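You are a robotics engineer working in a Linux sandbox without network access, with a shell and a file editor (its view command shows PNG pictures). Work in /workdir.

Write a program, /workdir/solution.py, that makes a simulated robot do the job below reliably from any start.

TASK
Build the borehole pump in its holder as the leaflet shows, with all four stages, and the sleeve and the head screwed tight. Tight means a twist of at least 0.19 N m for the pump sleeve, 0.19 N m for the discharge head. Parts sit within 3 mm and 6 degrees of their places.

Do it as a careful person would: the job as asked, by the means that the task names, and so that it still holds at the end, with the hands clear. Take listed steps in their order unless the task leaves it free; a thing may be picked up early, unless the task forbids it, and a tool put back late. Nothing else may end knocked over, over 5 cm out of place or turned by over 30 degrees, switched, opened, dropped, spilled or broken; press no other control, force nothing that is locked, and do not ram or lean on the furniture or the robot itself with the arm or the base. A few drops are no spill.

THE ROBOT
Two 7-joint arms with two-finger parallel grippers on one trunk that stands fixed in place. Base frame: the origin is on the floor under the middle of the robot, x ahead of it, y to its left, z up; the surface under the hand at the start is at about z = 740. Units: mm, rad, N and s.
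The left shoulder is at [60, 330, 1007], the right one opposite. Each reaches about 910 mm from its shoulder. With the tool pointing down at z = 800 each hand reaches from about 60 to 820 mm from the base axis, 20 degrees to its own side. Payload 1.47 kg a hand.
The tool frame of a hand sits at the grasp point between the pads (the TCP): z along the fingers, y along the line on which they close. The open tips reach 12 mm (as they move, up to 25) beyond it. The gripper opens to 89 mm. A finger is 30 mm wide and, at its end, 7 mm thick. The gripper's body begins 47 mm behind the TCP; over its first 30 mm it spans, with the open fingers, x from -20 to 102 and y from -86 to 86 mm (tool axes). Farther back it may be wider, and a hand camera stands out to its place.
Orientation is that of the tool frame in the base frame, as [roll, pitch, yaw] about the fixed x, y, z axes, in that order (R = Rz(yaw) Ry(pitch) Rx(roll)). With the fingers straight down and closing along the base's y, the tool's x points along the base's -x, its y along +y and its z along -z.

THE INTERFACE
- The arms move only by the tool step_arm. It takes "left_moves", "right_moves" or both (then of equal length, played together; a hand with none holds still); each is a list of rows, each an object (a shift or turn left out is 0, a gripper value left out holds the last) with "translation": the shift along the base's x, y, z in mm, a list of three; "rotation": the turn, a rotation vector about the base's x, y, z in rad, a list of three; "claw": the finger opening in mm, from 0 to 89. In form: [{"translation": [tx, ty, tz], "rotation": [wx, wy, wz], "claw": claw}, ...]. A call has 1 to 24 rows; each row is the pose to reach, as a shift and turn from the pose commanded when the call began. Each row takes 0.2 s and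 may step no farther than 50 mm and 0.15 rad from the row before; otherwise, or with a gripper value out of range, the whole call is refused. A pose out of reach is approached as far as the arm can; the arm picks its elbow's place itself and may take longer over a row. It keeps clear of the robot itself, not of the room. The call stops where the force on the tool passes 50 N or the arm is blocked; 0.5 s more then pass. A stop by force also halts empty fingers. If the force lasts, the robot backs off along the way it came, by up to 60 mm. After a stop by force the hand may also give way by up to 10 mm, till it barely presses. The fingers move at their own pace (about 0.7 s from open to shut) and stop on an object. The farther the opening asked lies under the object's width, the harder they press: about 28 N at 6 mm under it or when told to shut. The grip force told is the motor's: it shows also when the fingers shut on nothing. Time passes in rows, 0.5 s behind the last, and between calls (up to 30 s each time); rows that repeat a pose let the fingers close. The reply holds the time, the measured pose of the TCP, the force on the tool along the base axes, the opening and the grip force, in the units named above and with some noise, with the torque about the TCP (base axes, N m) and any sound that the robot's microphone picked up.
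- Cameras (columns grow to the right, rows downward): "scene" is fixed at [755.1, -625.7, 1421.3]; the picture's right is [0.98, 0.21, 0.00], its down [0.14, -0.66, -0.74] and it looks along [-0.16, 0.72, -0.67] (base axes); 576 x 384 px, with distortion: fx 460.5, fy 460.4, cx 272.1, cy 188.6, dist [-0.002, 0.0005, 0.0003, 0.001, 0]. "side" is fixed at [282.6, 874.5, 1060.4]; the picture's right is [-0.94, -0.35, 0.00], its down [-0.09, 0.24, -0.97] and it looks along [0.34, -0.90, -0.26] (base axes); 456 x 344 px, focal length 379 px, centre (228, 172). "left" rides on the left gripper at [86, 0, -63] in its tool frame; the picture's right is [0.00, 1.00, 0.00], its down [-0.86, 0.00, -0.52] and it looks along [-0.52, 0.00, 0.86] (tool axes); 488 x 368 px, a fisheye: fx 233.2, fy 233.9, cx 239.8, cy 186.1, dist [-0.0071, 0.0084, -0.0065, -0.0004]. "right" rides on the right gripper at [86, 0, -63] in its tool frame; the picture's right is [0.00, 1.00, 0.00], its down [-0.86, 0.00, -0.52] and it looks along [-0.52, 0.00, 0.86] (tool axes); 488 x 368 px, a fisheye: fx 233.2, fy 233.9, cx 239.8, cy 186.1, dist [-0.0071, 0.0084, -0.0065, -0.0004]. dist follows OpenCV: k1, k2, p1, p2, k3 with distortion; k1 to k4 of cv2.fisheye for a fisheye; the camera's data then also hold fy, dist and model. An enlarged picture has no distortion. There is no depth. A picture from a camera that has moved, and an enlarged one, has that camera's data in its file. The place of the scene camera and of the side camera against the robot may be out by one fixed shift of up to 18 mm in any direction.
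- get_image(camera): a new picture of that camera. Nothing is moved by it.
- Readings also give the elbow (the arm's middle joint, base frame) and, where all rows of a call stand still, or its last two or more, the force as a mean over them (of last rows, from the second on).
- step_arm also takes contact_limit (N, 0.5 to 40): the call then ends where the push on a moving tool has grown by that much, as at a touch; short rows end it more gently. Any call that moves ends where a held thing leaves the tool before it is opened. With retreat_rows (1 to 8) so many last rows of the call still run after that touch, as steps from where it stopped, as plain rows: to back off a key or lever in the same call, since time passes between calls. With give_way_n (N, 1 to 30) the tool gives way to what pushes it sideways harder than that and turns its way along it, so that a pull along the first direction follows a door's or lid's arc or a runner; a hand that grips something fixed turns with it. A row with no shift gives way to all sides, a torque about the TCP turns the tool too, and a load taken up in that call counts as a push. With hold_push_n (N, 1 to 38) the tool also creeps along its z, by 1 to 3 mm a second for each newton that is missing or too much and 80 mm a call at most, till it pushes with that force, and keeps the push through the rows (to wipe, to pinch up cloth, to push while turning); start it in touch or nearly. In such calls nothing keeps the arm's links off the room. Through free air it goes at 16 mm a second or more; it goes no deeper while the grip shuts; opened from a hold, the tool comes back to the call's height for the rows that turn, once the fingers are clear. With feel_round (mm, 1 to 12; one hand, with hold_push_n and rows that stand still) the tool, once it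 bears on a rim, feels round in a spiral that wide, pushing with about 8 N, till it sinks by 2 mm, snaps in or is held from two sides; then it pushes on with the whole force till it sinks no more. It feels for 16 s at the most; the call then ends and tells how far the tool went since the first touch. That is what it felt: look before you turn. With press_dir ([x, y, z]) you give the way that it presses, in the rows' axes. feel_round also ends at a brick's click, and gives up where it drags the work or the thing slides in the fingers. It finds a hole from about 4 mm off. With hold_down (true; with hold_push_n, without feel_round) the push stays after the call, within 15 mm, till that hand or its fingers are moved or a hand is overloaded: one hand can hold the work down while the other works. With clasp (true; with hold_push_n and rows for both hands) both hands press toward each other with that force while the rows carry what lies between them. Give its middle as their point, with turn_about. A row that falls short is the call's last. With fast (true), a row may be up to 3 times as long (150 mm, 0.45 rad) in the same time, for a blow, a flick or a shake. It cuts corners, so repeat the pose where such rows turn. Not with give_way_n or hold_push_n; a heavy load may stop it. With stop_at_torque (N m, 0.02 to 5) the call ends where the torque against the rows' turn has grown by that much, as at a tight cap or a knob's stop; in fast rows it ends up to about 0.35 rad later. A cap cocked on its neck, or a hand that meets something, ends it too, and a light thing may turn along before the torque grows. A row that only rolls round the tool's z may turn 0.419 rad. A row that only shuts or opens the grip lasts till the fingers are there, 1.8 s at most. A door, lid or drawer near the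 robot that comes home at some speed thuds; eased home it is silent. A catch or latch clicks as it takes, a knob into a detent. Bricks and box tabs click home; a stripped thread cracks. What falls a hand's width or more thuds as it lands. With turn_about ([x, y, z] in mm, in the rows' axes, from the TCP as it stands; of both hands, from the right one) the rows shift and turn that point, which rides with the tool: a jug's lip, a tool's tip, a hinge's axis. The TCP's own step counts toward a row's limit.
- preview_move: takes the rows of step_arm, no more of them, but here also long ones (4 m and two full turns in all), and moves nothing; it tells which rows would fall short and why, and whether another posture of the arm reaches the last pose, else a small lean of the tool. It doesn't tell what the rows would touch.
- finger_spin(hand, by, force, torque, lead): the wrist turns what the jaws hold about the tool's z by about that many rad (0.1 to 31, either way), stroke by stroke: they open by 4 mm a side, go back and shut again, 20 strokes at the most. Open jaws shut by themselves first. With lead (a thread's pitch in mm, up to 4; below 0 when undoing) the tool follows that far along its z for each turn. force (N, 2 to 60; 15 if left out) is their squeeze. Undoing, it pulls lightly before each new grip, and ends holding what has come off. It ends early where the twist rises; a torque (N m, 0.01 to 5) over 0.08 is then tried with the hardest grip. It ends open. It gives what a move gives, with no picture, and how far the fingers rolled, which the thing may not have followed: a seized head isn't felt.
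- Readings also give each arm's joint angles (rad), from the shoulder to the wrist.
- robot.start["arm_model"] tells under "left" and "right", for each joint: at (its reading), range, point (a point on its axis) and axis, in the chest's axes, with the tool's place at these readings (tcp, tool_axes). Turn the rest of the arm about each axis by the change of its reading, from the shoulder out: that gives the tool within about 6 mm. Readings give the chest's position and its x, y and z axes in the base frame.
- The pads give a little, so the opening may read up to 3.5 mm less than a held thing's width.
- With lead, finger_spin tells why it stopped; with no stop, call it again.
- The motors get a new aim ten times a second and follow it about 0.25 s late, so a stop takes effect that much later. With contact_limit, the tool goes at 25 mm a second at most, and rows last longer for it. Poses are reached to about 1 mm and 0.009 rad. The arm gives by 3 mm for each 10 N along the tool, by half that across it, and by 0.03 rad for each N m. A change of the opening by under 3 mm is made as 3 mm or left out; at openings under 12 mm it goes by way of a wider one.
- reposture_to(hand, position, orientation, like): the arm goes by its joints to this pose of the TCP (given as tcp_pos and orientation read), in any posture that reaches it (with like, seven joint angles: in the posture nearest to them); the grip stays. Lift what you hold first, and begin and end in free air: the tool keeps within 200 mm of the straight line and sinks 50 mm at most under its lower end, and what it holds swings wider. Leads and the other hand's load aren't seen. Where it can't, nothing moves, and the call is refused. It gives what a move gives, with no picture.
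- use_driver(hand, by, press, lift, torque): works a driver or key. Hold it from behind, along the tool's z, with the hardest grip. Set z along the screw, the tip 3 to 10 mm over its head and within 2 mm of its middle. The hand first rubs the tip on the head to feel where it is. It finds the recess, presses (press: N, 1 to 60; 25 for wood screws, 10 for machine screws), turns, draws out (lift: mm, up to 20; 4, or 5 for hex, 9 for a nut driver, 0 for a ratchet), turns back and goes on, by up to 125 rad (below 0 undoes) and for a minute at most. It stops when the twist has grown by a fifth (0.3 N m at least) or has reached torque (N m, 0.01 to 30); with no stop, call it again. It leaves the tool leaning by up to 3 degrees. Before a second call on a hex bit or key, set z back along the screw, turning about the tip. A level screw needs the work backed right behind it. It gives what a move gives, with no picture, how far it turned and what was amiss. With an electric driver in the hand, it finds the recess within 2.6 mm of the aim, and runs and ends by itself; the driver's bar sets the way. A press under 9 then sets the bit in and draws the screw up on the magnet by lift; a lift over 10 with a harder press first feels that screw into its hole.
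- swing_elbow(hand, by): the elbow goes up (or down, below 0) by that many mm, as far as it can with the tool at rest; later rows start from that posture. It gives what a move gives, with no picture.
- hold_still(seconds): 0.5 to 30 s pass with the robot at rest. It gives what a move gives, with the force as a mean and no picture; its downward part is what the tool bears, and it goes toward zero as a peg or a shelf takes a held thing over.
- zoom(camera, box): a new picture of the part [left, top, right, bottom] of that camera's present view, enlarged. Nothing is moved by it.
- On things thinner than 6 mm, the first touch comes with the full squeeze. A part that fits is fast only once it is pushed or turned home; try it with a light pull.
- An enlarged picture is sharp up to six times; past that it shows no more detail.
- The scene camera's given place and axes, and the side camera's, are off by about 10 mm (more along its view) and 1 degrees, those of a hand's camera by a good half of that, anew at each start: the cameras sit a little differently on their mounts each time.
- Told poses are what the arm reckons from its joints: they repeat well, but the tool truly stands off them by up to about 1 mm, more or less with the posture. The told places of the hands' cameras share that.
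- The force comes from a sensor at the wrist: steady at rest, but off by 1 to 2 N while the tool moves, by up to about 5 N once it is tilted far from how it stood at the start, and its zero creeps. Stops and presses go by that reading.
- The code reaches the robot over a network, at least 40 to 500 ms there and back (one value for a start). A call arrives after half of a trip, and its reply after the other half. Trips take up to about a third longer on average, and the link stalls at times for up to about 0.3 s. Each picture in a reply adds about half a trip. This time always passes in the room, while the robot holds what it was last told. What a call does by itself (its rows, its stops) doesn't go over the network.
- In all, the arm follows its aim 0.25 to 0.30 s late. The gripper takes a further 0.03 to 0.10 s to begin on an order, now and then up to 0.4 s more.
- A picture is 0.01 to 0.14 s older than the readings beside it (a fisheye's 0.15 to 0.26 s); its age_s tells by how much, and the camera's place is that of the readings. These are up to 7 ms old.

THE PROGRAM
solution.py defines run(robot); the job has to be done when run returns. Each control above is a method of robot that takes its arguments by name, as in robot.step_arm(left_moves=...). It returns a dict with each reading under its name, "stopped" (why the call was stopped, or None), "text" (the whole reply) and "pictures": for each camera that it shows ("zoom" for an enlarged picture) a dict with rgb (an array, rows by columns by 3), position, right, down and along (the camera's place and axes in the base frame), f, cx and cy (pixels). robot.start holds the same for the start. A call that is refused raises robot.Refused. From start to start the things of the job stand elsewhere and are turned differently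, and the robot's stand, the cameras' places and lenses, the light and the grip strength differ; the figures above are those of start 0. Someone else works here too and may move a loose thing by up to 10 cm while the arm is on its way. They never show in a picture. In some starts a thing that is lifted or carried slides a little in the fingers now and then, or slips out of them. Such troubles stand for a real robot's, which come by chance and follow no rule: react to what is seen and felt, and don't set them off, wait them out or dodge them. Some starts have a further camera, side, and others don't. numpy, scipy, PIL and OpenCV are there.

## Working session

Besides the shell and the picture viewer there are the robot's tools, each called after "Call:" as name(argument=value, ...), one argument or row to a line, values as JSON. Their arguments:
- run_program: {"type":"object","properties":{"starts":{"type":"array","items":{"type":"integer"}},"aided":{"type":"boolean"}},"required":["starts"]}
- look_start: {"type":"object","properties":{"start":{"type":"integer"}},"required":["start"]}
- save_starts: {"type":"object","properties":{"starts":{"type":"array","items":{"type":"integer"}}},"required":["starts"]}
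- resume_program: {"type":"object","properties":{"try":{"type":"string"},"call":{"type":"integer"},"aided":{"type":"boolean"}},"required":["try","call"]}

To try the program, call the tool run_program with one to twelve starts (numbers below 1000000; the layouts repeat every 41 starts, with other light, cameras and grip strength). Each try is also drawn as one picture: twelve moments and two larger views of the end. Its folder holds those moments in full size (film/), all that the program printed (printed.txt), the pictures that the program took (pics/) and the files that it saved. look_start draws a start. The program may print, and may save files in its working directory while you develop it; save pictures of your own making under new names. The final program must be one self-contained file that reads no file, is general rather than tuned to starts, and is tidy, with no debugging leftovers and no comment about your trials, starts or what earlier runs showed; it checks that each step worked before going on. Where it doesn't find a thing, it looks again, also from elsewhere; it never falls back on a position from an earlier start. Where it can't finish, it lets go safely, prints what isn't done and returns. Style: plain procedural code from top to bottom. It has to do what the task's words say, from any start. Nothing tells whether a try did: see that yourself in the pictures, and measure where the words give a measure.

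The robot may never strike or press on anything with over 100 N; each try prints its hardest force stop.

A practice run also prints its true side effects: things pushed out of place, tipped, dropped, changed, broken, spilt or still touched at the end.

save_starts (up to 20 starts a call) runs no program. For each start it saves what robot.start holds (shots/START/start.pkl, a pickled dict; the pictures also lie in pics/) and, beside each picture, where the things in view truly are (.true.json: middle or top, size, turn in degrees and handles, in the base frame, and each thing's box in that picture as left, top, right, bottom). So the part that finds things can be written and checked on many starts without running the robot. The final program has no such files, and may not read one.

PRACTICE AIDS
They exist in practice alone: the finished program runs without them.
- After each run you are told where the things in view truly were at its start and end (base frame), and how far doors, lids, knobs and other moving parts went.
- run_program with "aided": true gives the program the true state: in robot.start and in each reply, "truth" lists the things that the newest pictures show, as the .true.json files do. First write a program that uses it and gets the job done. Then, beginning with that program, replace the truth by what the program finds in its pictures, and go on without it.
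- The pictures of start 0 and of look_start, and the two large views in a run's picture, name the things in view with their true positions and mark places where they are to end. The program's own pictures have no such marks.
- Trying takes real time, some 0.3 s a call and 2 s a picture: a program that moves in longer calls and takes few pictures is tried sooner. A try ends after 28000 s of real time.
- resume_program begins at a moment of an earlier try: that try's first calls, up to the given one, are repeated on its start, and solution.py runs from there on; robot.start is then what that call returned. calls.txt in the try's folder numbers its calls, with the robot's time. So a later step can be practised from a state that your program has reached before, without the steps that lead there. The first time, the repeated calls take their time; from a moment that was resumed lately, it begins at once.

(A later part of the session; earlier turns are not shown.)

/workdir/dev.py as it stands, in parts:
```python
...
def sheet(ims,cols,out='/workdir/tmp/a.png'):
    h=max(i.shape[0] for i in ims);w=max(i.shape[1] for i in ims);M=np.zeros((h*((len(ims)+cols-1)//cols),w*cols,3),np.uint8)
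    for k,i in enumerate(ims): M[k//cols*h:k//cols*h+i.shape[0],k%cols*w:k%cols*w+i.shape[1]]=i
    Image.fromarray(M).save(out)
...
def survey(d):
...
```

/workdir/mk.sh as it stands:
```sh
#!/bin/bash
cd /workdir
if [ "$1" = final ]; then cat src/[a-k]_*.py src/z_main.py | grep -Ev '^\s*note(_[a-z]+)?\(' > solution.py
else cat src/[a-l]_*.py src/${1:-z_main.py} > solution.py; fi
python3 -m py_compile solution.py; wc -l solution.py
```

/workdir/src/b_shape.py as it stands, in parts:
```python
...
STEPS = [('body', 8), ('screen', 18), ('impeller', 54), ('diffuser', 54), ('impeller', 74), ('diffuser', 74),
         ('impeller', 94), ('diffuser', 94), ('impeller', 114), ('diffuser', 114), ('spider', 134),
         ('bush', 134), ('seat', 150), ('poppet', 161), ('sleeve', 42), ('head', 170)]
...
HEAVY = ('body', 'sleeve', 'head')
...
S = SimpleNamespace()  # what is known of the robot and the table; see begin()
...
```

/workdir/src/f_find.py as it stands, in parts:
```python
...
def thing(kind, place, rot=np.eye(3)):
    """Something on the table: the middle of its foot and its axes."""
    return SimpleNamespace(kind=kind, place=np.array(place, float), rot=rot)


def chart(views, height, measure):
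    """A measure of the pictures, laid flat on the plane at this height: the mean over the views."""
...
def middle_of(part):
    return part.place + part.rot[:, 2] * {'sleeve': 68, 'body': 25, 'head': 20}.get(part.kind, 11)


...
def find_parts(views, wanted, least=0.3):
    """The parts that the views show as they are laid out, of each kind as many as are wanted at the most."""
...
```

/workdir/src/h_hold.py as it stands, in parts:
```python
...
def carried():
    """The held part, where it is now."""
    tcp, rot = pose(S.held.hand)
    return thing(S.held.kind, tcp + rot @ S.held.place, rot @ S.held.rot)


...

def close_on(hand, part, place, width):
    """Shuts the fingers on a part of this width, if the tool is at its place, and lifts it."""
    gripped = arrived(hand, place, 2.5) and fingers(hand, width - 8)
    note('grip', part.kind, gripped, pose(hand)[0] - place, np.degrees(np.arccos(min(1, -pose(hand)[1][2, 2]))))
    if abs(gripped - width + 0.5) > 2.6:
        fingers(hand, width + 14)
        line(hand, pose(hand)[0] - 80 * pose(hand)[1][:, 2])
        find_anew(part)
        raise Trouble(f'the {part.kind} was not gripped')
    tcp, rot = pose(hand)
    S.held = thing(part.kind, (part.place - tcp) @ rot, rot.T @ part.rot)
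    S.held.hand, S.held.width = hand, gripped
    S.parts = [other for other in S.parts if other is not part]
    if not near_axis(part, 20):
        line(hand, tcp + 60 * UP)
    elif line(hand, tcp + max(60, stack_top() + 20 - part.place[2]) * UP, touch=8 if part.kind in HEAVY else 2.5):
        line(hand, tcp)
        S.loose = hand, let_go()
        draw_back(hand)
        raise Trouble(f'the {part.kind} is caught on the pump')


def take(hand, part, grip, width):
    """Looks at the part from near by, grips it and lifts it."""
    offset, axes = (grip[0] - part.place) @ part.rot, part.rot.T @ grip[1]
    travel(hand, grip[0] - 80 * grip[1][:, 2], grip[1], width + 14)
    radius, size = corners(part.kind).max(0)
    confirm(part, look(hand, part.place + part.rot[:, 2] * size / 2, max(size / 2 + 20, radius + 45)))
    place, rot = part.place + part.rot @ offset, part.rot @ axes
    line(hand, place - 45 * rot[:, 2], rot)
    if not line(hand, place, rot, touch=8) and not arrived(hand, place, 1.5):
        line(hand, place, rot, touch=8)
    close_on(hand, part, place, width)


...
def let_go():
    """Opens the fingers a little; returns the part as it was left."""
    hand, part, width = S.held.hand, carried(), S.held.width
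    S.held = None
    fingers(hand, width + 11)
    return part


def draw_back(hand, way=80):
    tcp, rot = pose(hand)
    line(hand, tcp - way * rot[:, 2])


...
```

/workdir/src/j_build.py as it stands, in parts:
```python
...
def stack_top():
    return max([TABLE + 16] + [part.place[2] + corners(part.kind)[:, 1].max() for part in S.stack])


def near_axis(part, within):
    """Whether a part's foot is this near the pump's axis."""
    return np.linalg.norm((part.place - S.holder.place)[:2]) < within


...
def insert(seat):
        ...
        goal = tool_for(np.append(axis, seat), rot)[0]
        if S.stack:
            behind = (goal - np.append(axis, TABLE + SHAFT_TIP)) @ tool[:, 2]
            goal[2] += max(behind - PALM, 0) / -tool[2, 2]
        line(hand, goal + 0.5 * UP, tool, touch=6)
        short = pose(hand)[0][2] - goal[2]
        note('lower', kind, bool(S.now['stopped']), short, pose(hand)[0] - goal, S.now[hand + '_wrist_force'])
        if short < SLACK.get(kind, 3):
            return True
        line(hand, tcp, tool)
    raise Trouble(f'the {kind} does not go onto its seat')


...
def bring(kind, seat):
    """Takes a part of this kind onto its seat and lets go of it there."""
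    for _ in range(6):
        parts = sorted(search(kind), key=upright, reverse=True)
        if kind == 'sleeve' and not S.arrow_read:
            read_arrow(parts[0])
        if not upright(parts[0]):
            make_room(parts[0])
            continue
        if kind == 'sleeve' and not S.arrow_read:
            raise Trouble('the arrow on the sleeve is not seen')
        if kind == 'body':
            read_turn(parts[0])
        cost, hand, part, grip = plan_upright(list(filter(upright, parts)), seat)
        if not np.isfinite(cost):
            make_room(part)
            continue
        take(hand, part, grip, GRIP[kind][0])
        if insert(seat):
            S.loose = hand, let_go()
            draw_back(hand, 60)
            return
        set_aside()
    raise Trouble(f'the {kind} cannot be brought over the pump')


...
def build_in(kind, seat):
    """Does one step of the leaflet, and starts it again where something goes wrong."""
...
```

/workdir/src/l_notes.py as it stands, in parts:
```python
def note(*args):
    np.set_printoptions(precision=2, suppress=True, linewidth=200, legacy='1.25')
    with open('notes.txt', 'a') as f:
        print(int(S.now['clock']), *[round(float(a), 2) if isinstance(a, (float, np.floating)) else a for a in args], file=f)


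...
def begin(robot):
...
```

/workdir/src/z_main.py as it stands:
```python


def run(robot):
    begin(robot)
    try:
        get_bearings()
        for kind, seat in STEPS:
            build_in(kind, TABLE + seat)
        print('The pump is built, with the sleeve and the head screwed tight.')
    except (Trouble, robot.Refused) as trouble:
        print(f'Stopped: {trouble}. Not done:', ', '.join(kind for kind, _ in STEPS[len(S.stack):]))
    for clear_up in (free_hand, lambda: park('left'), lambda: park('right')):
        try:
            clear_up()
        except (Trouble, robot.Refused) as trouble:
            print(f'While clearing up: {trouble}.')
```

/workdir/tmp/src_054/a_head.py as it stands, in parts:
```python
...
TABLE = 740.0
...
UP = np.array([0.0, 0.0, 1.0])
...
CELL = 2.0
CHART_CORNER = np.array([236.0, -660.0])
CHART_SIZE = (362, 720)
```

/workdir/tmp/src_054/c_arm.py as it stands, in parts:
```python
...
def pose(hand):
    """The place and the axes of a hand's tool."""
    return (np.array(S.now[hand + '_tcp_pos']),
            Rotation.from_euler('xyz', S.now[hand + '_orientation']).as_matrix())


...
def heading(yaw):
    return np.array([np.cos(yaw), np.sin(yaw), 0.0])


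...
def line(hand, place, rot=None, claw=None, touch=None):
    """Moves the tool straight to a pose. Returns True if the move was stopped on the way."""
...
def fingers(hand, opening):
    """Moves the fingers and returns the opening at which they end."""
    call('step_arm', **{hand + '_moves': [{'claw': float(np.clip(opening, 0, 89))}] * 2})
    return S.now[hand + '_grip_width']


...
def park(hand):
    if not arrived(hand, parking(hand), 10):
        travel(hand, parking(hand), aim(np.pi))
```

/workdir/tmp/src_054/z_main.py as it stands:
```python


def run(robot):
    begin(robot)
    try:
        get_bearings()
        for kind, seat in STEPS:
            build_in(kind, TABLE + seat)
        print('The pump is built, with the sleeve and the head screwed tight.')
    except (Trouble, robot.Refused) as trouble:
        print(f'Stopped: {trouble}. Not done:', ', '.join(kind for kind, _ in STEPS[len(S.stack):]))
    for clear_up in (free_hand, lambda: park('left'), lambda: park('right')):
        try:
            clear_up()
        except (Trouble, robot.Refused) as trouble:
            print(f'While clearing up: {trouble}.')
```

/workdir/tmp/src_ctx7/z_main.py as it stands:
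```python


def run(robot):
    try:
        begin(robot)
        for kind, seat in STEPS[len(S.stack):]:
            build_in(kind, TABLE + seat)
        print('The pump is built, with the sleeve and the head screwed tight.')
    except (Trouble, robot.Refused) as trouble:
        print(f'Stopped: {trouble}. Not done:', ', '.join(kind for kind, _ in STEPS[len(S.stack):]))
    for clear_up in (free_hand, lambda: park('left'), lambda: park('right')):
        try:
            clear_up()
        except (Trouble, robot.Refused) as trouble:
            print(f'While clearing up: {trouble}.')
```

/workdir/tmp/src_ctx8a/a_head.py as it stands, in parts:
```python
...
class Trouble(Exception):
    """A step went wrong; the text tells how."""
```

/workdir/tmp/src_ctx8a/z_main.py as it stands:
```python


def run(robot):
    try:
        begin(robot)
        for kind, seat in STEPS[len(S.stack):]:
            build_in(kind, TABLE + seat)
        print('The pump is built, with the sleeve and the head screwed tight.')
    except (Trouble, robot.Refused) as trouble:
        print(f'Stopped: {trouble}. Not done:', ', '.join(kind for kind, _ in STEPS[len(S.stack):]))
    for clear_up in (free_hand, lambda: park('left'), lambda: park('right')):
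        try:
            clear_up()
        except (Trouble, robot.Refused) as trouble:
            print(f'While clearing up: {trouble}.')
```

```bash
cd /workdir && for k in head sleeve body screen; do echo $k; cat runs/0[4-6]*/notes.txt 2>/dev/null | grep "lower $k" | awk '{printf "%s/%s/%s ", substr($4,1,1), $5, $NF}' | tr -d ']' | fold -w 200; echo; done; echo; for s in 100027 100028; do echo == $s; awk '/INJECT/{f=1} f' runs/060_start$s/notes.txt | grep -v YAWS | grep -v TRUTH| cut -c1-150 | tail -48; done
```

```text
head
F/0.6/-2.7 F/1.4/-1.0 F/0.3/-3.6 T/3.8/-2.5 T/1.3/-2.3 F/0.5/-4.3 F/0.2/-5.6 F/0.61/-3.5 F/0.2/-4.7 F/0.39/-3.1 F/2.6/-0.8 F/0.2/-3.8 F/2.8/-0.7 F/0.3/-4.6 F/0.1/-3.3 F/0.4/-3.4 T/0.1/-3.3 T/0.3/-2.9 
T/1.8/-1.4 F/0.6/-3.0 F/2.6/0.3 F/2.6/0.2 T/0.52/-2.3 F/0.4/-3.0 F/0.59/-5.0 F/0.6/-4.5 F/0.6/-1.8 F/0.4/-4.4 F/0.3/-1.5 T/2.8/-2.1 F/1.3/-2.5 F/0.6/-3.1 F/0.1/-2.9 F/0.3/-3.8 F/0.4/-5.1 F/0.2/-3.4 F/
0.9/-0.9 F/0.2/-4.7 F/2.9/-0.5 F/2.0/-1.8 F/1.32/-3.2 T/0.5/-2.4 F/0.5/-3.0 T/0.1/-3.9 F/2.3/1.5 T/1.94/-2.2 F/2.7/-1.2 F/1.86/-1.6 F/0.5/-3.4 T/1.01/-3.5 F/0.6/-4.8 F/0.8/-3.6 F/0.6/-3.6 T/0.3/-3.2 F
/0.5/-5.2 F/2.8/-1.4 F/2.9/-0.3 F/1.19/-2.6 F/2.2/-2.3 
sleeve
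F/0.7/-3.2 F/0.2/-3.4 F/0.1/-4.4 F/0.21/-4.0 F/0.2/-1.6 F/-0.3/-3.5 F/1.9/-4.2 F/-0.2/-4.7 F/-0.2/-4.2 F/-0.2/-4.0 F/1.2/-3.6 F/-0.2/-4.1 F/0.9/-3.5 F/-0.1/-4.3 F/0.1/-4.6 F/0.0/-5.0 F/0.1/-3.5 F/-0.4
/-3.9 F/0.8/-2.7 F/0.6/-3.0 F/0.4/-2.9 F/0.0/-2.6 F/-0.1/-4.8 F/-0.4/-4.1 F/0.4/-3.5 F/0.0/-5.5 F/0.69/-4.0 T/1.5/-2.3 F/-0.4/-5.0 F/0.1/-5.1 F/-0.2/-4.8 F/-0.2/-4.8 T/27.2/-2.4 T/27.2/-2.6 T/27.2/-2.
5 T/27.3/-2.3 T/27.4/-3.0 T/27.4/-2.9 T/26.8/-2.7 T/27.0/-3.3 T/27.3/-3.3 T/27.0/-3.4 T/27.1/-3.4 T/27.1/-2.9 T/27.3/-3.1 T/26.8/-2.8 T/27.0/-2.8 T/27.1/-3.0 T/27.2/-3.0 T/27.2/-2.8 T/26.9/-3.0 T/27.1
/-3.2 T/26.7/-3.3 T/26.4/-3.0 T/26.7/-3.0 T/26.7/-3.0 F/-0.5/-3.5 F/-0.1/-3.6 F/0.1/-4.6 F/-0.2/-4.2 F/0.7/-3.2 F/0.2/-3.7 F/-0.2/-4.8 F/0.0/-5.1 F/1.0/-3.3 F/-0.1/-4.7 F/-0.3/-2.9 F/0.21/-4.2 F/-0.2/
-4.7 F/0.2/-2.9 F/-0.19/-4.3 F/-0.3/-4.7 F/-0.3/-5.4 
body
F/0.21/-3.2 F/0.5/-3.1 F/0.4/-3.5 T/4.2/-2.3 T/4.2/-1.6 T/3.9/-1.9 T/4.1/-3.8 F/0.2/-4.1 T/5.0/-3.0 T/4.2/-3.9 T/4.4/-3.9 F/1.6/-1.3 F/0.79/-3.5 F/0.4/-4.0 F/0.3/-3.2 F/0.3/-4.1 F/0.7/-3.0 T/4.1/-3.1 
T/4.3/-3.6 T/6.09/-3.1 T/6.29/-3.1 T/4.3/-2.8 F/0.4/-4.1 F/1.0/-4.2 F/0.7/-3.7 F/0.7/-3.8 F/0.6/-4.0 F/0.5/-4.4 T/6.9/-2.1 T/7.3/-2.5 T/9.8/-2.5 T/9.7/-2.2 F/0.9/-4.0 F/0.4/-4.0 F/0.2/-4.0 F/1.2/-3.7 
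F/0.7/-3.8 F/0.2/-4.5 F/0.5/-3.7 F/0.8/-3.8 F/0.4/-3.8 T/3.8/-2.2 F/0.29/-4.0 F/1.6/-3.6 F/0.8/-4.2 F/0.5/-3.9 F/0.7/-4.0 F/0.7/-3.9 F/0.7/-4.0 F/1.1/-3.8 F/0.5/-4.1 F/1.0/-4.0 F/0.7/-2.9 F/0.51/-4.4 
F/0.5/-3.8 F/0.4/-2.7 F/0.6/-4.2 F/0.6/-3.9 F/0.3/-4.3 T/3.81/-4.3 T/4.2/-2.2 F/0.78/-3.7 F/0.0/-3.1 F/0.3/-3.2 F/0.6/-3.9 F/0.6/-4.6 F/1.0/-4.0 F/1.0/-4.1 F/0.7/-3.9 F/0.79/-3.2 F/0.6/-4.2 F/0.2/-3.3
 F/0.7/-3.2 F/0.2/-4.1 F/0.0/-4.0 F/1.2/-4.8 F/0.6/-4.2 F/0.6/-3.8 F/0.6/-4.3 F/0.5/-3.8 
screen
F/1.5/-0.6 F/0.0/-0.2 F/1.5/-0.2 F/0.8/-0.2 F/1.5/-0.2 F/0.2/-0.1 F/0.8/-0.5 F/0.9/-0.5 F/-0.1/-0.7 F/-0.3/-0.6 F/0.7/-0.5 F/1.3/-0.3 F/0.8/-0.5 F/0.9/-0.6 F/-0.09/-0.4 F/1.0/-0.2 F/0.3/-0.5 F/0.3/-0.
4 F/0.8/-0.3 F/0.4/-0.3 F/1.2/-0.1 F/1.3/0.0 F/0.1/0.5 F/0.6/-0.5 F/1.0/-0.3 F/0.1/-0.3 F/0.6/-0.6 F/1.0/-0.3 F/0.5/0.1 F/0.4/-0.3 F/1.14/-0.4 F/0.6/-0.3 F/1.1/-0.4 F/0.9/-0.5 F/0.8/-0.5 F/0.26/-0.3 F
/0.06/-0.4 F/0.5/-0.3 F/0.65/1.0 F/0.47/0.2 F/0.97/-0.1 F/0.61/-0.5 F/-0.04/-0.4 F/0.56/-0.2 F/-0.17/-0.6 F/0.42/-0.3 F/0.7/-0.3 F/0.9/-0.3 F/0.69/0.3 F/0.66/-0.4 F/0.67/-0.1 F/0.37/-0.3 T/8.25/-1.0 F
/0.11/-0.3 F/0.29/-1.5 F/-0.14/0.1 F/0.86/-0.6 F/0.9/-0.8 F/0.64/-0.3 F/1.03/0.1 F/0.06/-0.5 F/1.12/-0.8 F/0.37/-1.1 F/1.33/0.0 F/0.54/-0.7 F/0.68/-0.9 

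== 100027
695 put bush 0.94 [390. -30. 740.]
718 missing 0 ['bush']
718 stray bush 390.0 -30.0 0.6
718 stray bush 316.0 -218.0 0.15
718 stray bush 516.0 74.0 0.13
718 stray bush 560.0 4.0 0.12
718 stray bush 364.0 -280.0 0.1
718 stray bush 522.0 134.0 0.08
718 stray bush 524.0 26.0 0.06
731 pose bush 0.86 [388.71 -29.67 750.77] 0.5
731 plan (0.0, 'left')
744 locate bush 0.87 0.88 [0.78 0.65 0.  ]
749 grip bush 17.6 [0.71 0.42 0.44] 0.12
757 held bush [-0.22 -0.16  0.    0.  ] [-0.75 -0.15  0.11  0.02] [0.74 0.74]
757 axis tip [ 0.14 -0.92] 0.97
761 lower bush False 0.9 [ 0.08 -0.19  0.9 ] [-0.6, -0.2, 0.3]
765 seated bush 2.0 0.74 0.74 0.37
765 plan (1.2006758608984143, 'right')
774 locate seat 0.92 0.92 [-0.12 -0.03  0.  ]
780 grip seat 48.3 [0.48 0.21 0.14] 14.61
788 held seat [-1.13  1.05 -0.3   0.  ] [-0.81  1.05 -0.71  0.  ] [0.9 0.9]
788 axis tip [ 0.06 -1.5 ] 0.97
791 lower seat False 0.11 [-0.21 -0.04  0.11] [0.3, -0.3, -0.1]
796 seated seat 2.0 0.92 0.92 0.58
796 plan (0.11447133419726718, 'left')
804 locate poppet 0.92 0.93 [-0.28  0.46  0.  ]
809 grip poppet 12.2 [0.1  0.61 0.22] 0.25
817 held poppet [-0.23 -0.2  -0.    0.  ] [-1.9  -0.22  0.89  0.04] [0.93 0.94]
817 INJECT drop poppet
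821 TROUBLE the poppet slipped out of the fingers
829 missing 0 ['poppet']
829 stray poppet 494.0 122.0 0.66
843 pose poppet 0.87 [494.2  120.75 751.28] 0.12
843 plan (-0.8307111414998317, 'right')
856 locate poppet 0.91 0.91 [-0.47 -1.04  0.  ]
862 grip poppet 12.2 [-0.16 -0.31  1.2 ] 14.78
870 held poppet [0.21 0.46 0.06 0.  ] [-1.18  0.69  1.57 -0.  ] [0.75 0.78]
870 INJECT drop poppet
874 TROUBLE the poppet slipped out of the fingers
882 missing 0 ['poppet']
915 missing 40 ['poppet']
948 missing -40 ['poppet']
982 missing 40 ['poppet']
1014 missing -40 ['poppet']
1014 TROUBLE the poppet is not found
1047 missing 40 ['poppet']
1080 missing -40 ['poppet']
1080 TROUBLE the poppet is not found
== 100028
642 stray bush 528.0 -74.0 0.09
657 pose bush 0.85 [390.08  89.52 750.91] 0.41
657 plan (0.0, 'left')
663 locate bush 0.71 0.76 [ 0.19 -0.23  0.  ]
670 grip bush 16.8 [0.03 0.21 0.34] 0.26
679 held bush [ 0.45 -0.34 -0.    0.  ] [-0.73 -0.3   0.71  0.02] [0.68 0.76]
679 INJECT drop bush
683 TROUBLE the bush slipped out of the fingers
690 missing 0 ['bush']
690 stray bush 332.0 -2.0 0.57
690 stray bush 778.0 10.0 0.27
690 stray bush 536.0 -142.0 0.2
690 stray bush 360.0 -46.0 0.2
690 stray bush 674.0 -40.0 0.18
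690 stray bush 536.0 40.0 0.13
690 stray bush 538.0 -80.0 0.11
690 stray bush 606.0 40.0 0.11
706 pose bush 0.74 [319.89  -4.57 747.35] 79.93
706 across bush 1.29 left (3.141592653589793, 17.7) 1.0 True False
718 locate bush 0.6 0.6 [2.23 0.88 0.02]
724 grip bush 16.8 [-0.06  0.41 -0.18] 22.81
725 put bush 0.95 [390.  90. 740.]
750 missing 0 ['bush']
750 stray bush 392.0 90.0 0.72
750 stray bush 352.0 -42.0 0.18
750 stray bush 564.0 56.0 0.16
750 stray bush 340.0 344.0 0.13
750 stray bush 512.0 -34.0 0.12
750 stray bush 484.0 -142.0 0.1
750 stray bush 392.0 -82.0 0.1
750 stray bush 514.0 10.0 0.09
750 stray bush 530.0 -74.0 0.09
750 stray bush 604.0 42.0 0.08
765 pose bush 0.85 [390.23  89.23 751.22] 0.41
765 plan (0.0, 'left')
772 locate bush 0.75 0.74 [ 0.39 -0.26  0.  ]
778 grip bush 16.8 [ 0.08 -1.06  0.04] 0.24
783 TROUBLE the bush slipped out of the fingers
791 missing 0 ['bush']
791 stray bush 448.0 54.0 0.7
791 stray bush 724.0 80.0 0.46
791 stray bush 524.0 -138.0 0.22
791 stray bush 342.0 -46.0 0.2
791 stray bush 566.0 56.0 0.16
791 stray bush 622.0 8.0 0.14
791 stray bush 516.0 -26.0 0.12
791 stray bush 534.0 -78.0 0.08
805 pose bush 0.85 [447.72  54.21 751.45] 0.32
```

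```bash
cd /workdir && grep -l "lower sleeve True 27" runs/*/notes.txt; cat > t43.py <<'EOF'
from dev import *
CHART_CORNER[0]=136;CHART_SIZE=(412,720)
import dev;dev.CHART_SIZE=CHART_SIZE
ims=[]
for d in ['runs/060_start100027','runs/060_start100028','runs/060_start100023']:
    V=survey(d)
    ims.append(np.uint8(np.clip(np.dstack([chart(V,TABLE,lambda rgb:rgb[...,k]) for k in range(3)]),0,255)))
    for x in (186,236): cv2.line(ims[-1],((x-136)//2,0),((x-136)//2,719),(255,0,0),1)
sheet(ims,3)
EOF
python3 t43.py
```

```text
runs/052_start245/notes.txt
```

View /workdir/tmp/a.png

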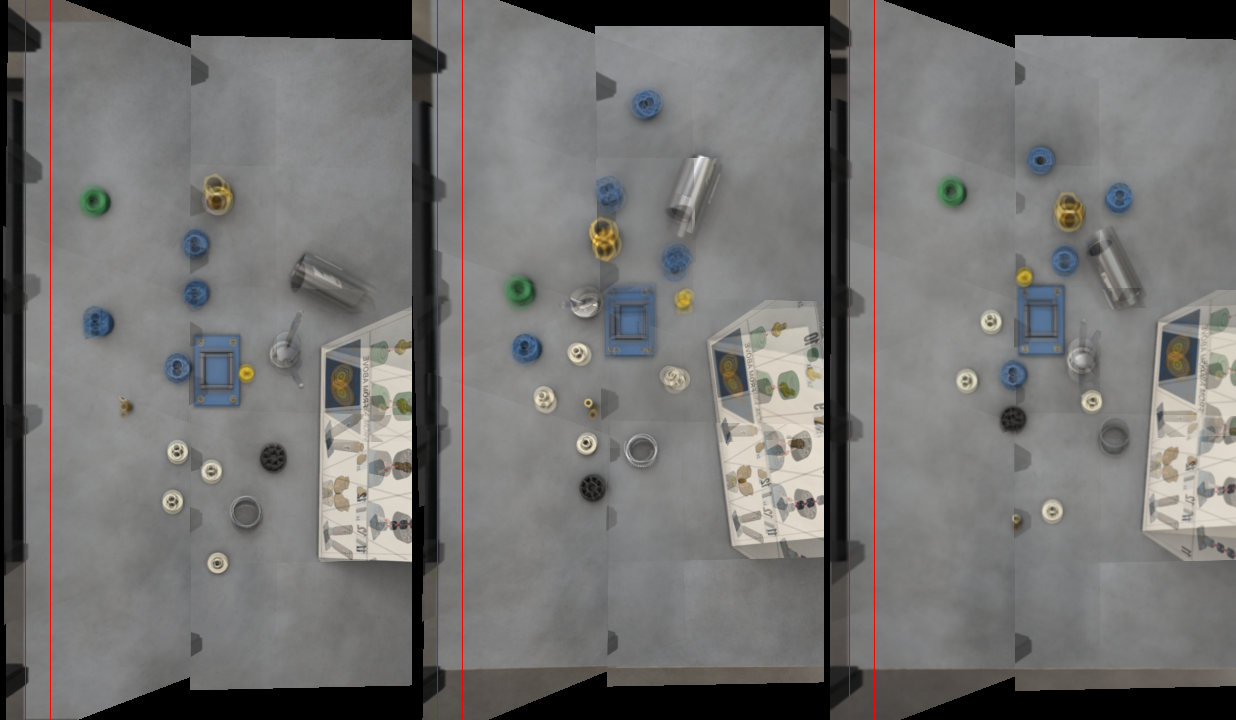

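```bash
cd /workdir && cat > t44.py <<'EOF'
from dev import *
import dev
from multiprocessing import Pool
def one(d):
    out=[]
    for x,n in ((236,362),(190,385)):
        dev.CHART_CORNER[0]=x;dev.CHART_SIZE=(n,720)
        if os.path.exists(d+'/mount2.pkl') and x==190: os.remove(d+'/mount2.pkl')
        V=survey(d);P=find_parts(V,[k for k,_ in STEPS])
        out.append((S.holder.place,S.leaflet.place,sorted((p.kind,*middle_of(p)[:2].round()) for p in P)))
    a,b=out
    same=len(a[2])==len(b[2]) and all(p[0]==q[0] and np.hypot(p[1]-q[1],p[2]-q[2])<4 for p,q in zip(a[2],b[2]))
    return d,len(a[2]),len(b[2]),same,np.abs(a[0]-b[0]).max().round(1),np.abs(a[1]-b[1]).max()
if __name__=='__main__':
    D=sorted(glob.glob('runs/05[479]_start*'))
    with Pool(2) as p:
        for r in p.imap(one,D): print(r,flush=True)
EOF
timeout 570 python3 t44.py
```

```text
('runs/054_start100000', 16, 16, True, np.float64(0.0), np.float64(0.0))
('runs/054_start100001', 16, 16, True, np.float64(0.0), np.float64(0.0))
('runs/054_start100002', 16, 16, True, np.float64(0.0), np.float64(0.0))
('runs/054_start100003', 16, 16, True, np.float64(0.0), np.float64(0.0))
('runs/054_start100004', 16, 16, True, np.float64(0.0), np.float64(0.0))
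('runs/054_start100005', 16, 16, True, np.float64(0.0), np.float64(0.0))
('runs/054_start100006', 16, 16, True, np.float64(0.0), np.float64(0.0))
('runs/054_start100007', 16, 16, True, np.float64(0.0), np.float64(0.0))
('runs/054_start100008', 16, 16, True, np.float64(0.0), np.float64(0.0))
('runs/054_start100009', 16, 16, True, np.float64(0.0), np.float64(0.0))
('runs/057_start100010', 16, 16, True, np.float64(0.0), np.float64(0.0))
('runs/057_start100011', 16, 16, True, np.float64(0.0), np.float64(0.0))
('runs/057_start100012', 16, 16, True, np.float64(0.0), np.float64(0.0))
('runs/057_start100013', 16, 16, True, np.float64(0.0), np.float64(0.0))
('runs/057_start100014', 16, 16, True, np.float64(0.0), np.float64(0.0))
('runs/057_start100015', 16, 16, True, np.float64(0.0), np.float64(0.0))
('runs/057_start100016', 16, 16, True, np.float64(0.0), np.float64(0.0))
('runs/057_start100017', 16, 16, True, np.float64(0.0), np.float64(0.0))
('runs/057_start100018', 16, 16, True, np.float64(0.0), np.float64(0.0))
('runs/057_start100019', 16, 16, True, np.float64(0.0), np.float64(0.0))
('runs/057_start100020', 16, 16, True, np.float64(0.0), np.float64(0.0))
('runs/059_start100021', 16, 16, True, np.float64(0.0), np.float64(0.0))
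('runs/059_start100022', 16, 16, True, np.float64(0.0), np.float64(0.0))
('runs/059_start100023', 16, 16, True, np.float64(0.0), np.float64(0.0))
('runs/059_start100024', 16, 16, True, np.float64(0.0), np.float64(0.0))
('runs/059_start100025', 16, 16, True, np.float64(0.0), np.float64(0.0))
('runs/059_start100026', 16, 16, True, np.float64(0.0), np.float64(0.0))
('runs/059_start100027', 16, 16, True, np.float64(0.0), np.float64(0.0))
('runs/059_start100028', 16, 16, True, np.float64(0.0), np.float64(0.0))
('runs/059_start100029', 16, 16, True, np.float64(0.0), np.float64(0.0))
('runs/059_start100030', 16, 16, True, np.float64(0.0), np.float64(0.0))
```

```bash
cd /workdir && python3 - <<'EOF'
import re
def sub(f,a,b):
    s=open(f).read();assert s.count(a)==1,(f,a,s.count(a));open(f,'w').write(s.replace(a,b))
sub('src/a_head.py','[236.0, -660.0]','[190.0, -660.0]')
sub('src/a_head.py','(362, 720)','(385, 720)')
sub('src/h_hold.py','''def close_on(hand, part, place, width):
    """Shuts the fingers on a part of this width, if the tool is at its place, and lifts it."""
''','''def lift_off():
    """Lifts the held part clear of the pump. If more than its own weight hangs on it, it is left where it is."""
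    hand, part = S.held.hand, carried()
    tcp, borne = pose(hand)[0], S.held.tare - S.now[hand + '_wrist_force'][2]
    limit = max((8 if part.kind in HEAVY else 2.5) - borne, 2.5)
    if line(hand, tcp + max(60, stack_top() + 20 - part.place[2]) * UP, touch=limit):
        line(hand, tcp)
        S.loose = hand, let_go()
        draw_back(hand)
        raise Trouble(f'the {part.kind} is caught on the pump')


def close_on(hand, part, place, width):
    """Shuts the fingers on a part of this width, if the tool is at its place, and lifts it."""
    tare = S.now[hand + '_wrist_force'][2]
''')
s=open('src/h_hold.py').read()
i=s.index("    S.held.hand, S.held.width = hand, gripped");j=s.index("def take(")
s=s[:i]+'''    S.held.hand, S.held.width, S.held.tare = hand, gripped, tare
    S.parts = [other for other in S.parts if other is not part]
    if near_axis(part, 20):
        lift_off()
    else:
        line(hand, tcp + 60 * UP)


'''+s[j:]
open('src/h_hold.py','w').write(s)
sub('src/j_build.py','''            return True
        line(hand, tcp, tool)
''','''            return True
        lift_off()
''')
sub('src/j_build.py','''    for _ in range(6):
        try:''','''    for _ in range(10):
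        try:''')
EOF
sed -n '/^def lift_off/,/^def take/p' src/h_hold.py; grep -n "lower head" runs/060*/notes.txt; ls runs/060_start100030/state_*
```

```text
def lift_off():
    """Lifts the held part clear of the pump. If more than its own weight hangs on it, it is left where it is."""
    hand, part = S.held.hand, carried()
    tcp, borne = pose(hand)[0], S.held.tare - S.now[hand + '_wrist_force'][2]
    limit = max((8 if part.kind in HEAVY else 2.5) - borne, 2.5)
    if line(hand, tcp + max(60, stack_top() + 20 - part.place[2]) * UP, touch=limit):
        line(hand, tcp)
        S.loose = hand, let_go()
        draw_back(hand)
        raise Trouble(f'the {part.kind} is caught on the pump')


def close_on(hand, part, place, width):
    """Shuts the fingers on a part of this width, if the tool is at its place, and lifts it."""
    tare = S.now[hand + '_wrist_force'][2]
    gripped = arrived(hand, place, 2.5) and fingers(hand, width - 8)
    note('grip', part.kind, gripped, pose(hand)[0] - place, np.degrees(np.arccos(min(1, -pose(hand)[1][2, 2]))))
    if abs(gripped - width + 0.5) > 2.6:
        fingers(hand, width + 14)
        line(hand, pose(hand)[0] - 80 * pose(hand)[1][:, 2])
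        find_anew(part)
        raise Trouble(f'the {part.kind} was not gripped')
    tcp, rot = pose(hand)
    S.held = thing(part.kind, (part.place - tcp) @ rot, rot.T @ part.rot)
    S.held.hand, S.held.width, S.held.tare = hand, gripped, tare
    S.parts = [other for other in S.parts if other is not part]
    if near_axis(part, 20):
        lift_off()
    else:
        line(hand, tcp + 60 * UP)


def take(hand, part, grip, width):
runs/060_start100023/notes.txt:253:1014 lower head False 2.8 [-0.07 -0.31  2.8 ] [-1.0, -0.7, -1.4]
runs/060_start100023/notes.txt:257:1020 lower head False 2.9 [ 0.57 -0.1   2.9 ] [-1.4, -0.2, -0.3]
runs/060_start100023/notes.txt:261:1027 lower head False 1.19 [0.06 0.54 1.19] [-1.8, -0.7, -2.6]
runs/060_start100030/notes.txt:262:1214 lower head False 2.2 [-0.02  0.01  2.2 ] [-1.2, -1.0, -2.3]
runs/060_start100030/state_121.pkl
runs/060_start100030/state_145.pkl
runs/060_start100030/state_167.pkl
runs/060_start100030/state_190.pkl
runs/060_start100030/state_211.pkl
runs/060_start100030/state_235.pkl
runs/060_start100030/state_244.pkl
runs/060_start100030/state_258.pkl
runs/060_start100030/state_279.pkl
runs/060_start100030/state_302.pkl
runs/060_start100030/state_323.pkl
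runs/060_start100030/state_344.pkl
runs/060_start100030/state_360.pkl
runs/060_start100030/state_374.pkl
runs/060_start100030/state_392.pkl
runs/060_start100030/state_407.pkl
runs/060_start100030/state_486.pkl
runs/060_start100030/state_507.pkl
runs/060_start100030/state_524.pkl
runs/060_start100030/state_538.pkl
runs/060_start100030/state_556.pkl
runs/060_start100030/state_597.pkl
runs/060_start100030/state_619.pkl
runs/060_start100030/state_67.pkl
runs/060_start100030/state_676.pkl
runs/060_start100030/state_694.pkl
runs/060_start100030/state_780.pkl
runs/060_start100030/state_852.pkl
runs/060_start100030/state_924.pkl
runs/060_start100030/state_99.pkl
runs/060_start100030/state_996.pkl
```

```bash
cd /workdir && cp runs/060_start100030/state_676.pkl tmp/state.pkl && cat > src/y_caught.py <<'EOF'


def run(robot):
    begin(robot)
    hand = 'right'
    tcp, rot = pose(hand)
    part = thing('head', [*tcp[:2], TABLE + 176])
    S.held = thing('head', (part.place - tcp) @ rot, rot.T)
    S.held.hand, S.held.width, S.held.tare = hand, 57.4, -0.3
    S.parts = []
    try:
        lift_off()
    except Trouble as trouble:
        print(trouble)
    build_in('head', TABLE + 170)
    park('left')
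    park('right')
EOF
./mk.sh y_caught.py
```

```text
1689 solution.py
```

Call:
resume_program(
  try="060_start100030",
  call=692,
  aided=true,
)

```text
start 100030: the program ran to its end; ended at 1325 s after 18 calls; force stops 0; side effects: none; picture: runs/061_start100030/film.png
truly, at the start (base frame, mm): inlet body middle [379.0, 103.0, 813.0], turned -173.0 degrees; inlet screen middle [726.0, 191.0, 752.0], turned -98.0 degrees; stage impeller middle [461.0, 117.0, 749.0], turned 87.0 degrees; stage diffuser middle [446.0, 193.0, 750.0], turned 82.0 degrees; stage impeller middle [489.0, 38.0, 749.0], turned 10.0 degrees; stage diffuser middle [541.0, -45.0, 750.0], turned -100.0 degrees; stage impeller middle [585.0, 189.0, 749.0], turned 8.0 degrees; stage diffuser middle [721.0, 93.0, 750.0], turned -9.0 degrees; stage impeller middle [395.0, 264.0, 749.0], turned 91.0 degrees; stage diffuser middle [455.0, -95.0, 750.0], turned 40.0 degrees; bearing spider middle [510.0, 427.0, 748.0], turned 119.0 degrees; flanged shaft bush middle [544.0, 245.0, 752.0], turned 77.0 degrees; valve seat middle [612.0, -215.0, 749.0], turned 12.0 degrees; valve poppet middle [539.0, -163.0, 754.0], turned 119.0 degrees; pump sleeve middle [711.0, -135.0, 769.0], turned 177.0 degrees; discharge head middle [606.0, -314.0, 762.0], turned -8.0 degrees
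truly, at the end (base frame, mm): inlet body middle [570.0, 79.0, 821.0], turned -92.0 degrees; inlet screen middle [570.0, 79.0, 770.0], turned -117.0 degrees; stage impeller middle [570.0, 79.0, 843.0], turned 149.0 degrees; stage diffuser middle [570.0, 79.0, 844.0], turned -21.0 degrees; stage impeller middle [570.0, 79.0, 803.0], turned -30.0 degrees; stage diffuser middle [570.0, 79.0, 804.0], turned 5.0 degrees; stage impeller middle [570.0, 79.0, 823.0], turned -93.0 degrees; stage diffuser middle [570.0, 80.0, 864.0], turned 4.0 degrees; stage impeller middle [570.0, 79.0, 863.0], turned -31.0 degrees; stage diffuser middle [570.0, 80.0, 824.0], turned 157.0 degrees; bearing spider middle [570.0, 80.0, 882.0], turned 178.0 degrees; flanged shaft bush middle [570.0, 79.0, 886.0], turned 23.0 degrees; valve seat middle [570.0, 79.0, 899.0], turned 148.0 degrees; valve poppet middle [570.0, 79.0, 915.0], turned -159.0 degrees; pump sleeve middle [570.0, 79.0, 850.0], turned -32.0 degrees; discharge head middle [570.0, 79.0, 932.0], turned 124.0 degrees
the head is caught on the pump
```

```bash
cd /workdir && cat runs/061_start100030/notes.txt | grep -v YAWS; cut -c1-330 runs/061_start100030/trace.txt | head -12
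```

```text
1221 seated head 2.0 0.73 0.73 0.39
1283 spin head 14.0 None [-0.47  0.68 -3.3 ]
1317 spin head 4.71 the twist at the wrist rose to the torque asked for [-0.47  0.18 -3.4 ]
1321 seated head 0.0 0.74 0.74 0.37
677 1215.3 step r [571.5, 80.5, 947.3] [-3.14, -0.005, 0.78] 57.0 [-0.2, 0.0, -3.8] [0.658, 0.691, 0.03, 1.119, -0.017, 1.326, -0.094] ["right joints allow a turn about the tool's z of: [3.316, -3.142]", "stopped in row 3 (right hand): the force on the tool changed by as much as was asked; the commanded pose now lies on the row'
678 1216.5 step r [572.4, 80.8, 947.3] [-3.14, -0.003, 0.78] 57.0 [-0.9, -0.9, -5.9] [0.658, 0.698, 0.03, 1.107, -0.016, 1.333, -0.096] ["right joints allow a turn about the tool's z of: [3.316, -3.142]"]
679 1217.8 step r [572.6, 80.9, 949.4] [-3.14, -0.005, 0.778] 68.8 [0.3, -0.2, -0.9] [0.658, 0.698, 0.03, 1.1, -0.016, 1.339, -0.096] ["right joints allow a turn about the tool's z of: [3.316, -3.142]"]
680 1219.3 step r [571.9, 80.1, 1028.8] [-3.14, -0.003, 0.78] 68.8 [0.2, 0.0, -0.8] [0.66, 0.761, 0.033, 0.766, -0.021, 1.611, -0.096] ["right joints allow a turn about the tool's z of: [3.316, -3.142]"]
681 1220.6 step r [570.3, 79.3, 1053.0] [-3.14, -0.003, 0.78] 68.8 [0.3, -0.2, -0.5] [0.665, 0.85, 0.033, 0.539, -0.023, 1.749, -0.098] ["right joints allow a turn about the tool's z of: [3.142, -2.967]"]
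682 1221.9 hold r [570.3, 79.2, 1053.0] [-3.14, -0.003, 0.78] 68.8 [0.3, -0.1, -0.5] [0.665, 0.85, 0.033, 0.539, -0.023, 1.751, -0.098] []
684 1225.7 repo r [339.0, -459.5, 1037.0] [3.14, 0.0, -0.002] 68.8 [0.3, 0.0, -0.7] [-0.415, -0.59, -0.014, 2.372, -0.009, 1.36, -0.422] []
685 1228.5 repo l [571.2, 79.8, 998.0] [-3.141, -0.004, -0.459] 69.9 [-1.3, -0.2, 0.2] [0.442, 0.321, 0.017, 1.541, -0.005, 1.278, 0.0] []
686 1230.4 step l [570.5, 77.6, 990.5] [3.142, 0.005, -0.459] 67.0 [-0.9, -0.3, 0.6] [0.443, 0.33, 0.019, 1.546, -0.005, 1.269, 0.005] ["left joints allow a turn about the tool's z of: [3.142, -3.142]"]
687 1233.2 step l [571.1, 79.1, 947.2] [3.137, -0.002, -0.449] 67.0 [-1.1, -0.1, 0.3] [0.436, 0.347, 0.019, 1.649, -0.002, 1.143, 0.007] ["left joints allow a turn about the tool's z of: [3.142, -3.142]"]
688 1283.6 fing l [570.5, 79.6, 943.1] [3.119, 0.0, -1.894] 72.9 [-0.8, 0.0, 0.5] [0.18, 0.386, 0.33, 1.625, -0.129, 1.176, -1.353] ['fingers rolled: 13.998', 'strokes: 6']
689 1317.4 fing l [570.5, 79.1, 943.0] [3.138, 0.026, -0.723] 72.9 [-0.9, -0.1, 0.0] [0.298, 0.377, 0.192, 1.62, -0.079, 1.178, -0.215] ['fingers rolled: 4.712', 'strokes: 4', 'stopped: the twist at the wrist rose to the torque asked for']
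```

```bash
cd /workdir && cat > src/y_spill.py <<'EOF'


true_axis, SPILL = sight_axis, {}


def sight_axis(hand, view):
    kind = S.held.kind
    if not SPILL:
        rng = np.random.default_rng(int(S.mount['left'][0] * 1e4) % 9999)
        SPILL.update({k: 1 for k in rng.choice(['impeller', 'diffuser', 'spider', 'bush', 'seat', 'screen', 'head'], 3, replace=False)}, poppet=1)
    if SPILL.get(kind, 0):
        SPILL[kind] -= 1
        note('INJECT drop', kind)
        line(hand, pose(hand)[0] + 15 * heading(S.now['clock'] * 7.3))
        width, held, S.held = S.held.width, S.held, None
        fingers(hand, width + 6)
        S.held = held
        fingers(hand, width - 8)
    return true_axis(hand, view)
EOF
cat src/z_main.py >> src/y_spill.py; ./mk.sh y_spill.py
```

```text
1707 solution.py
```

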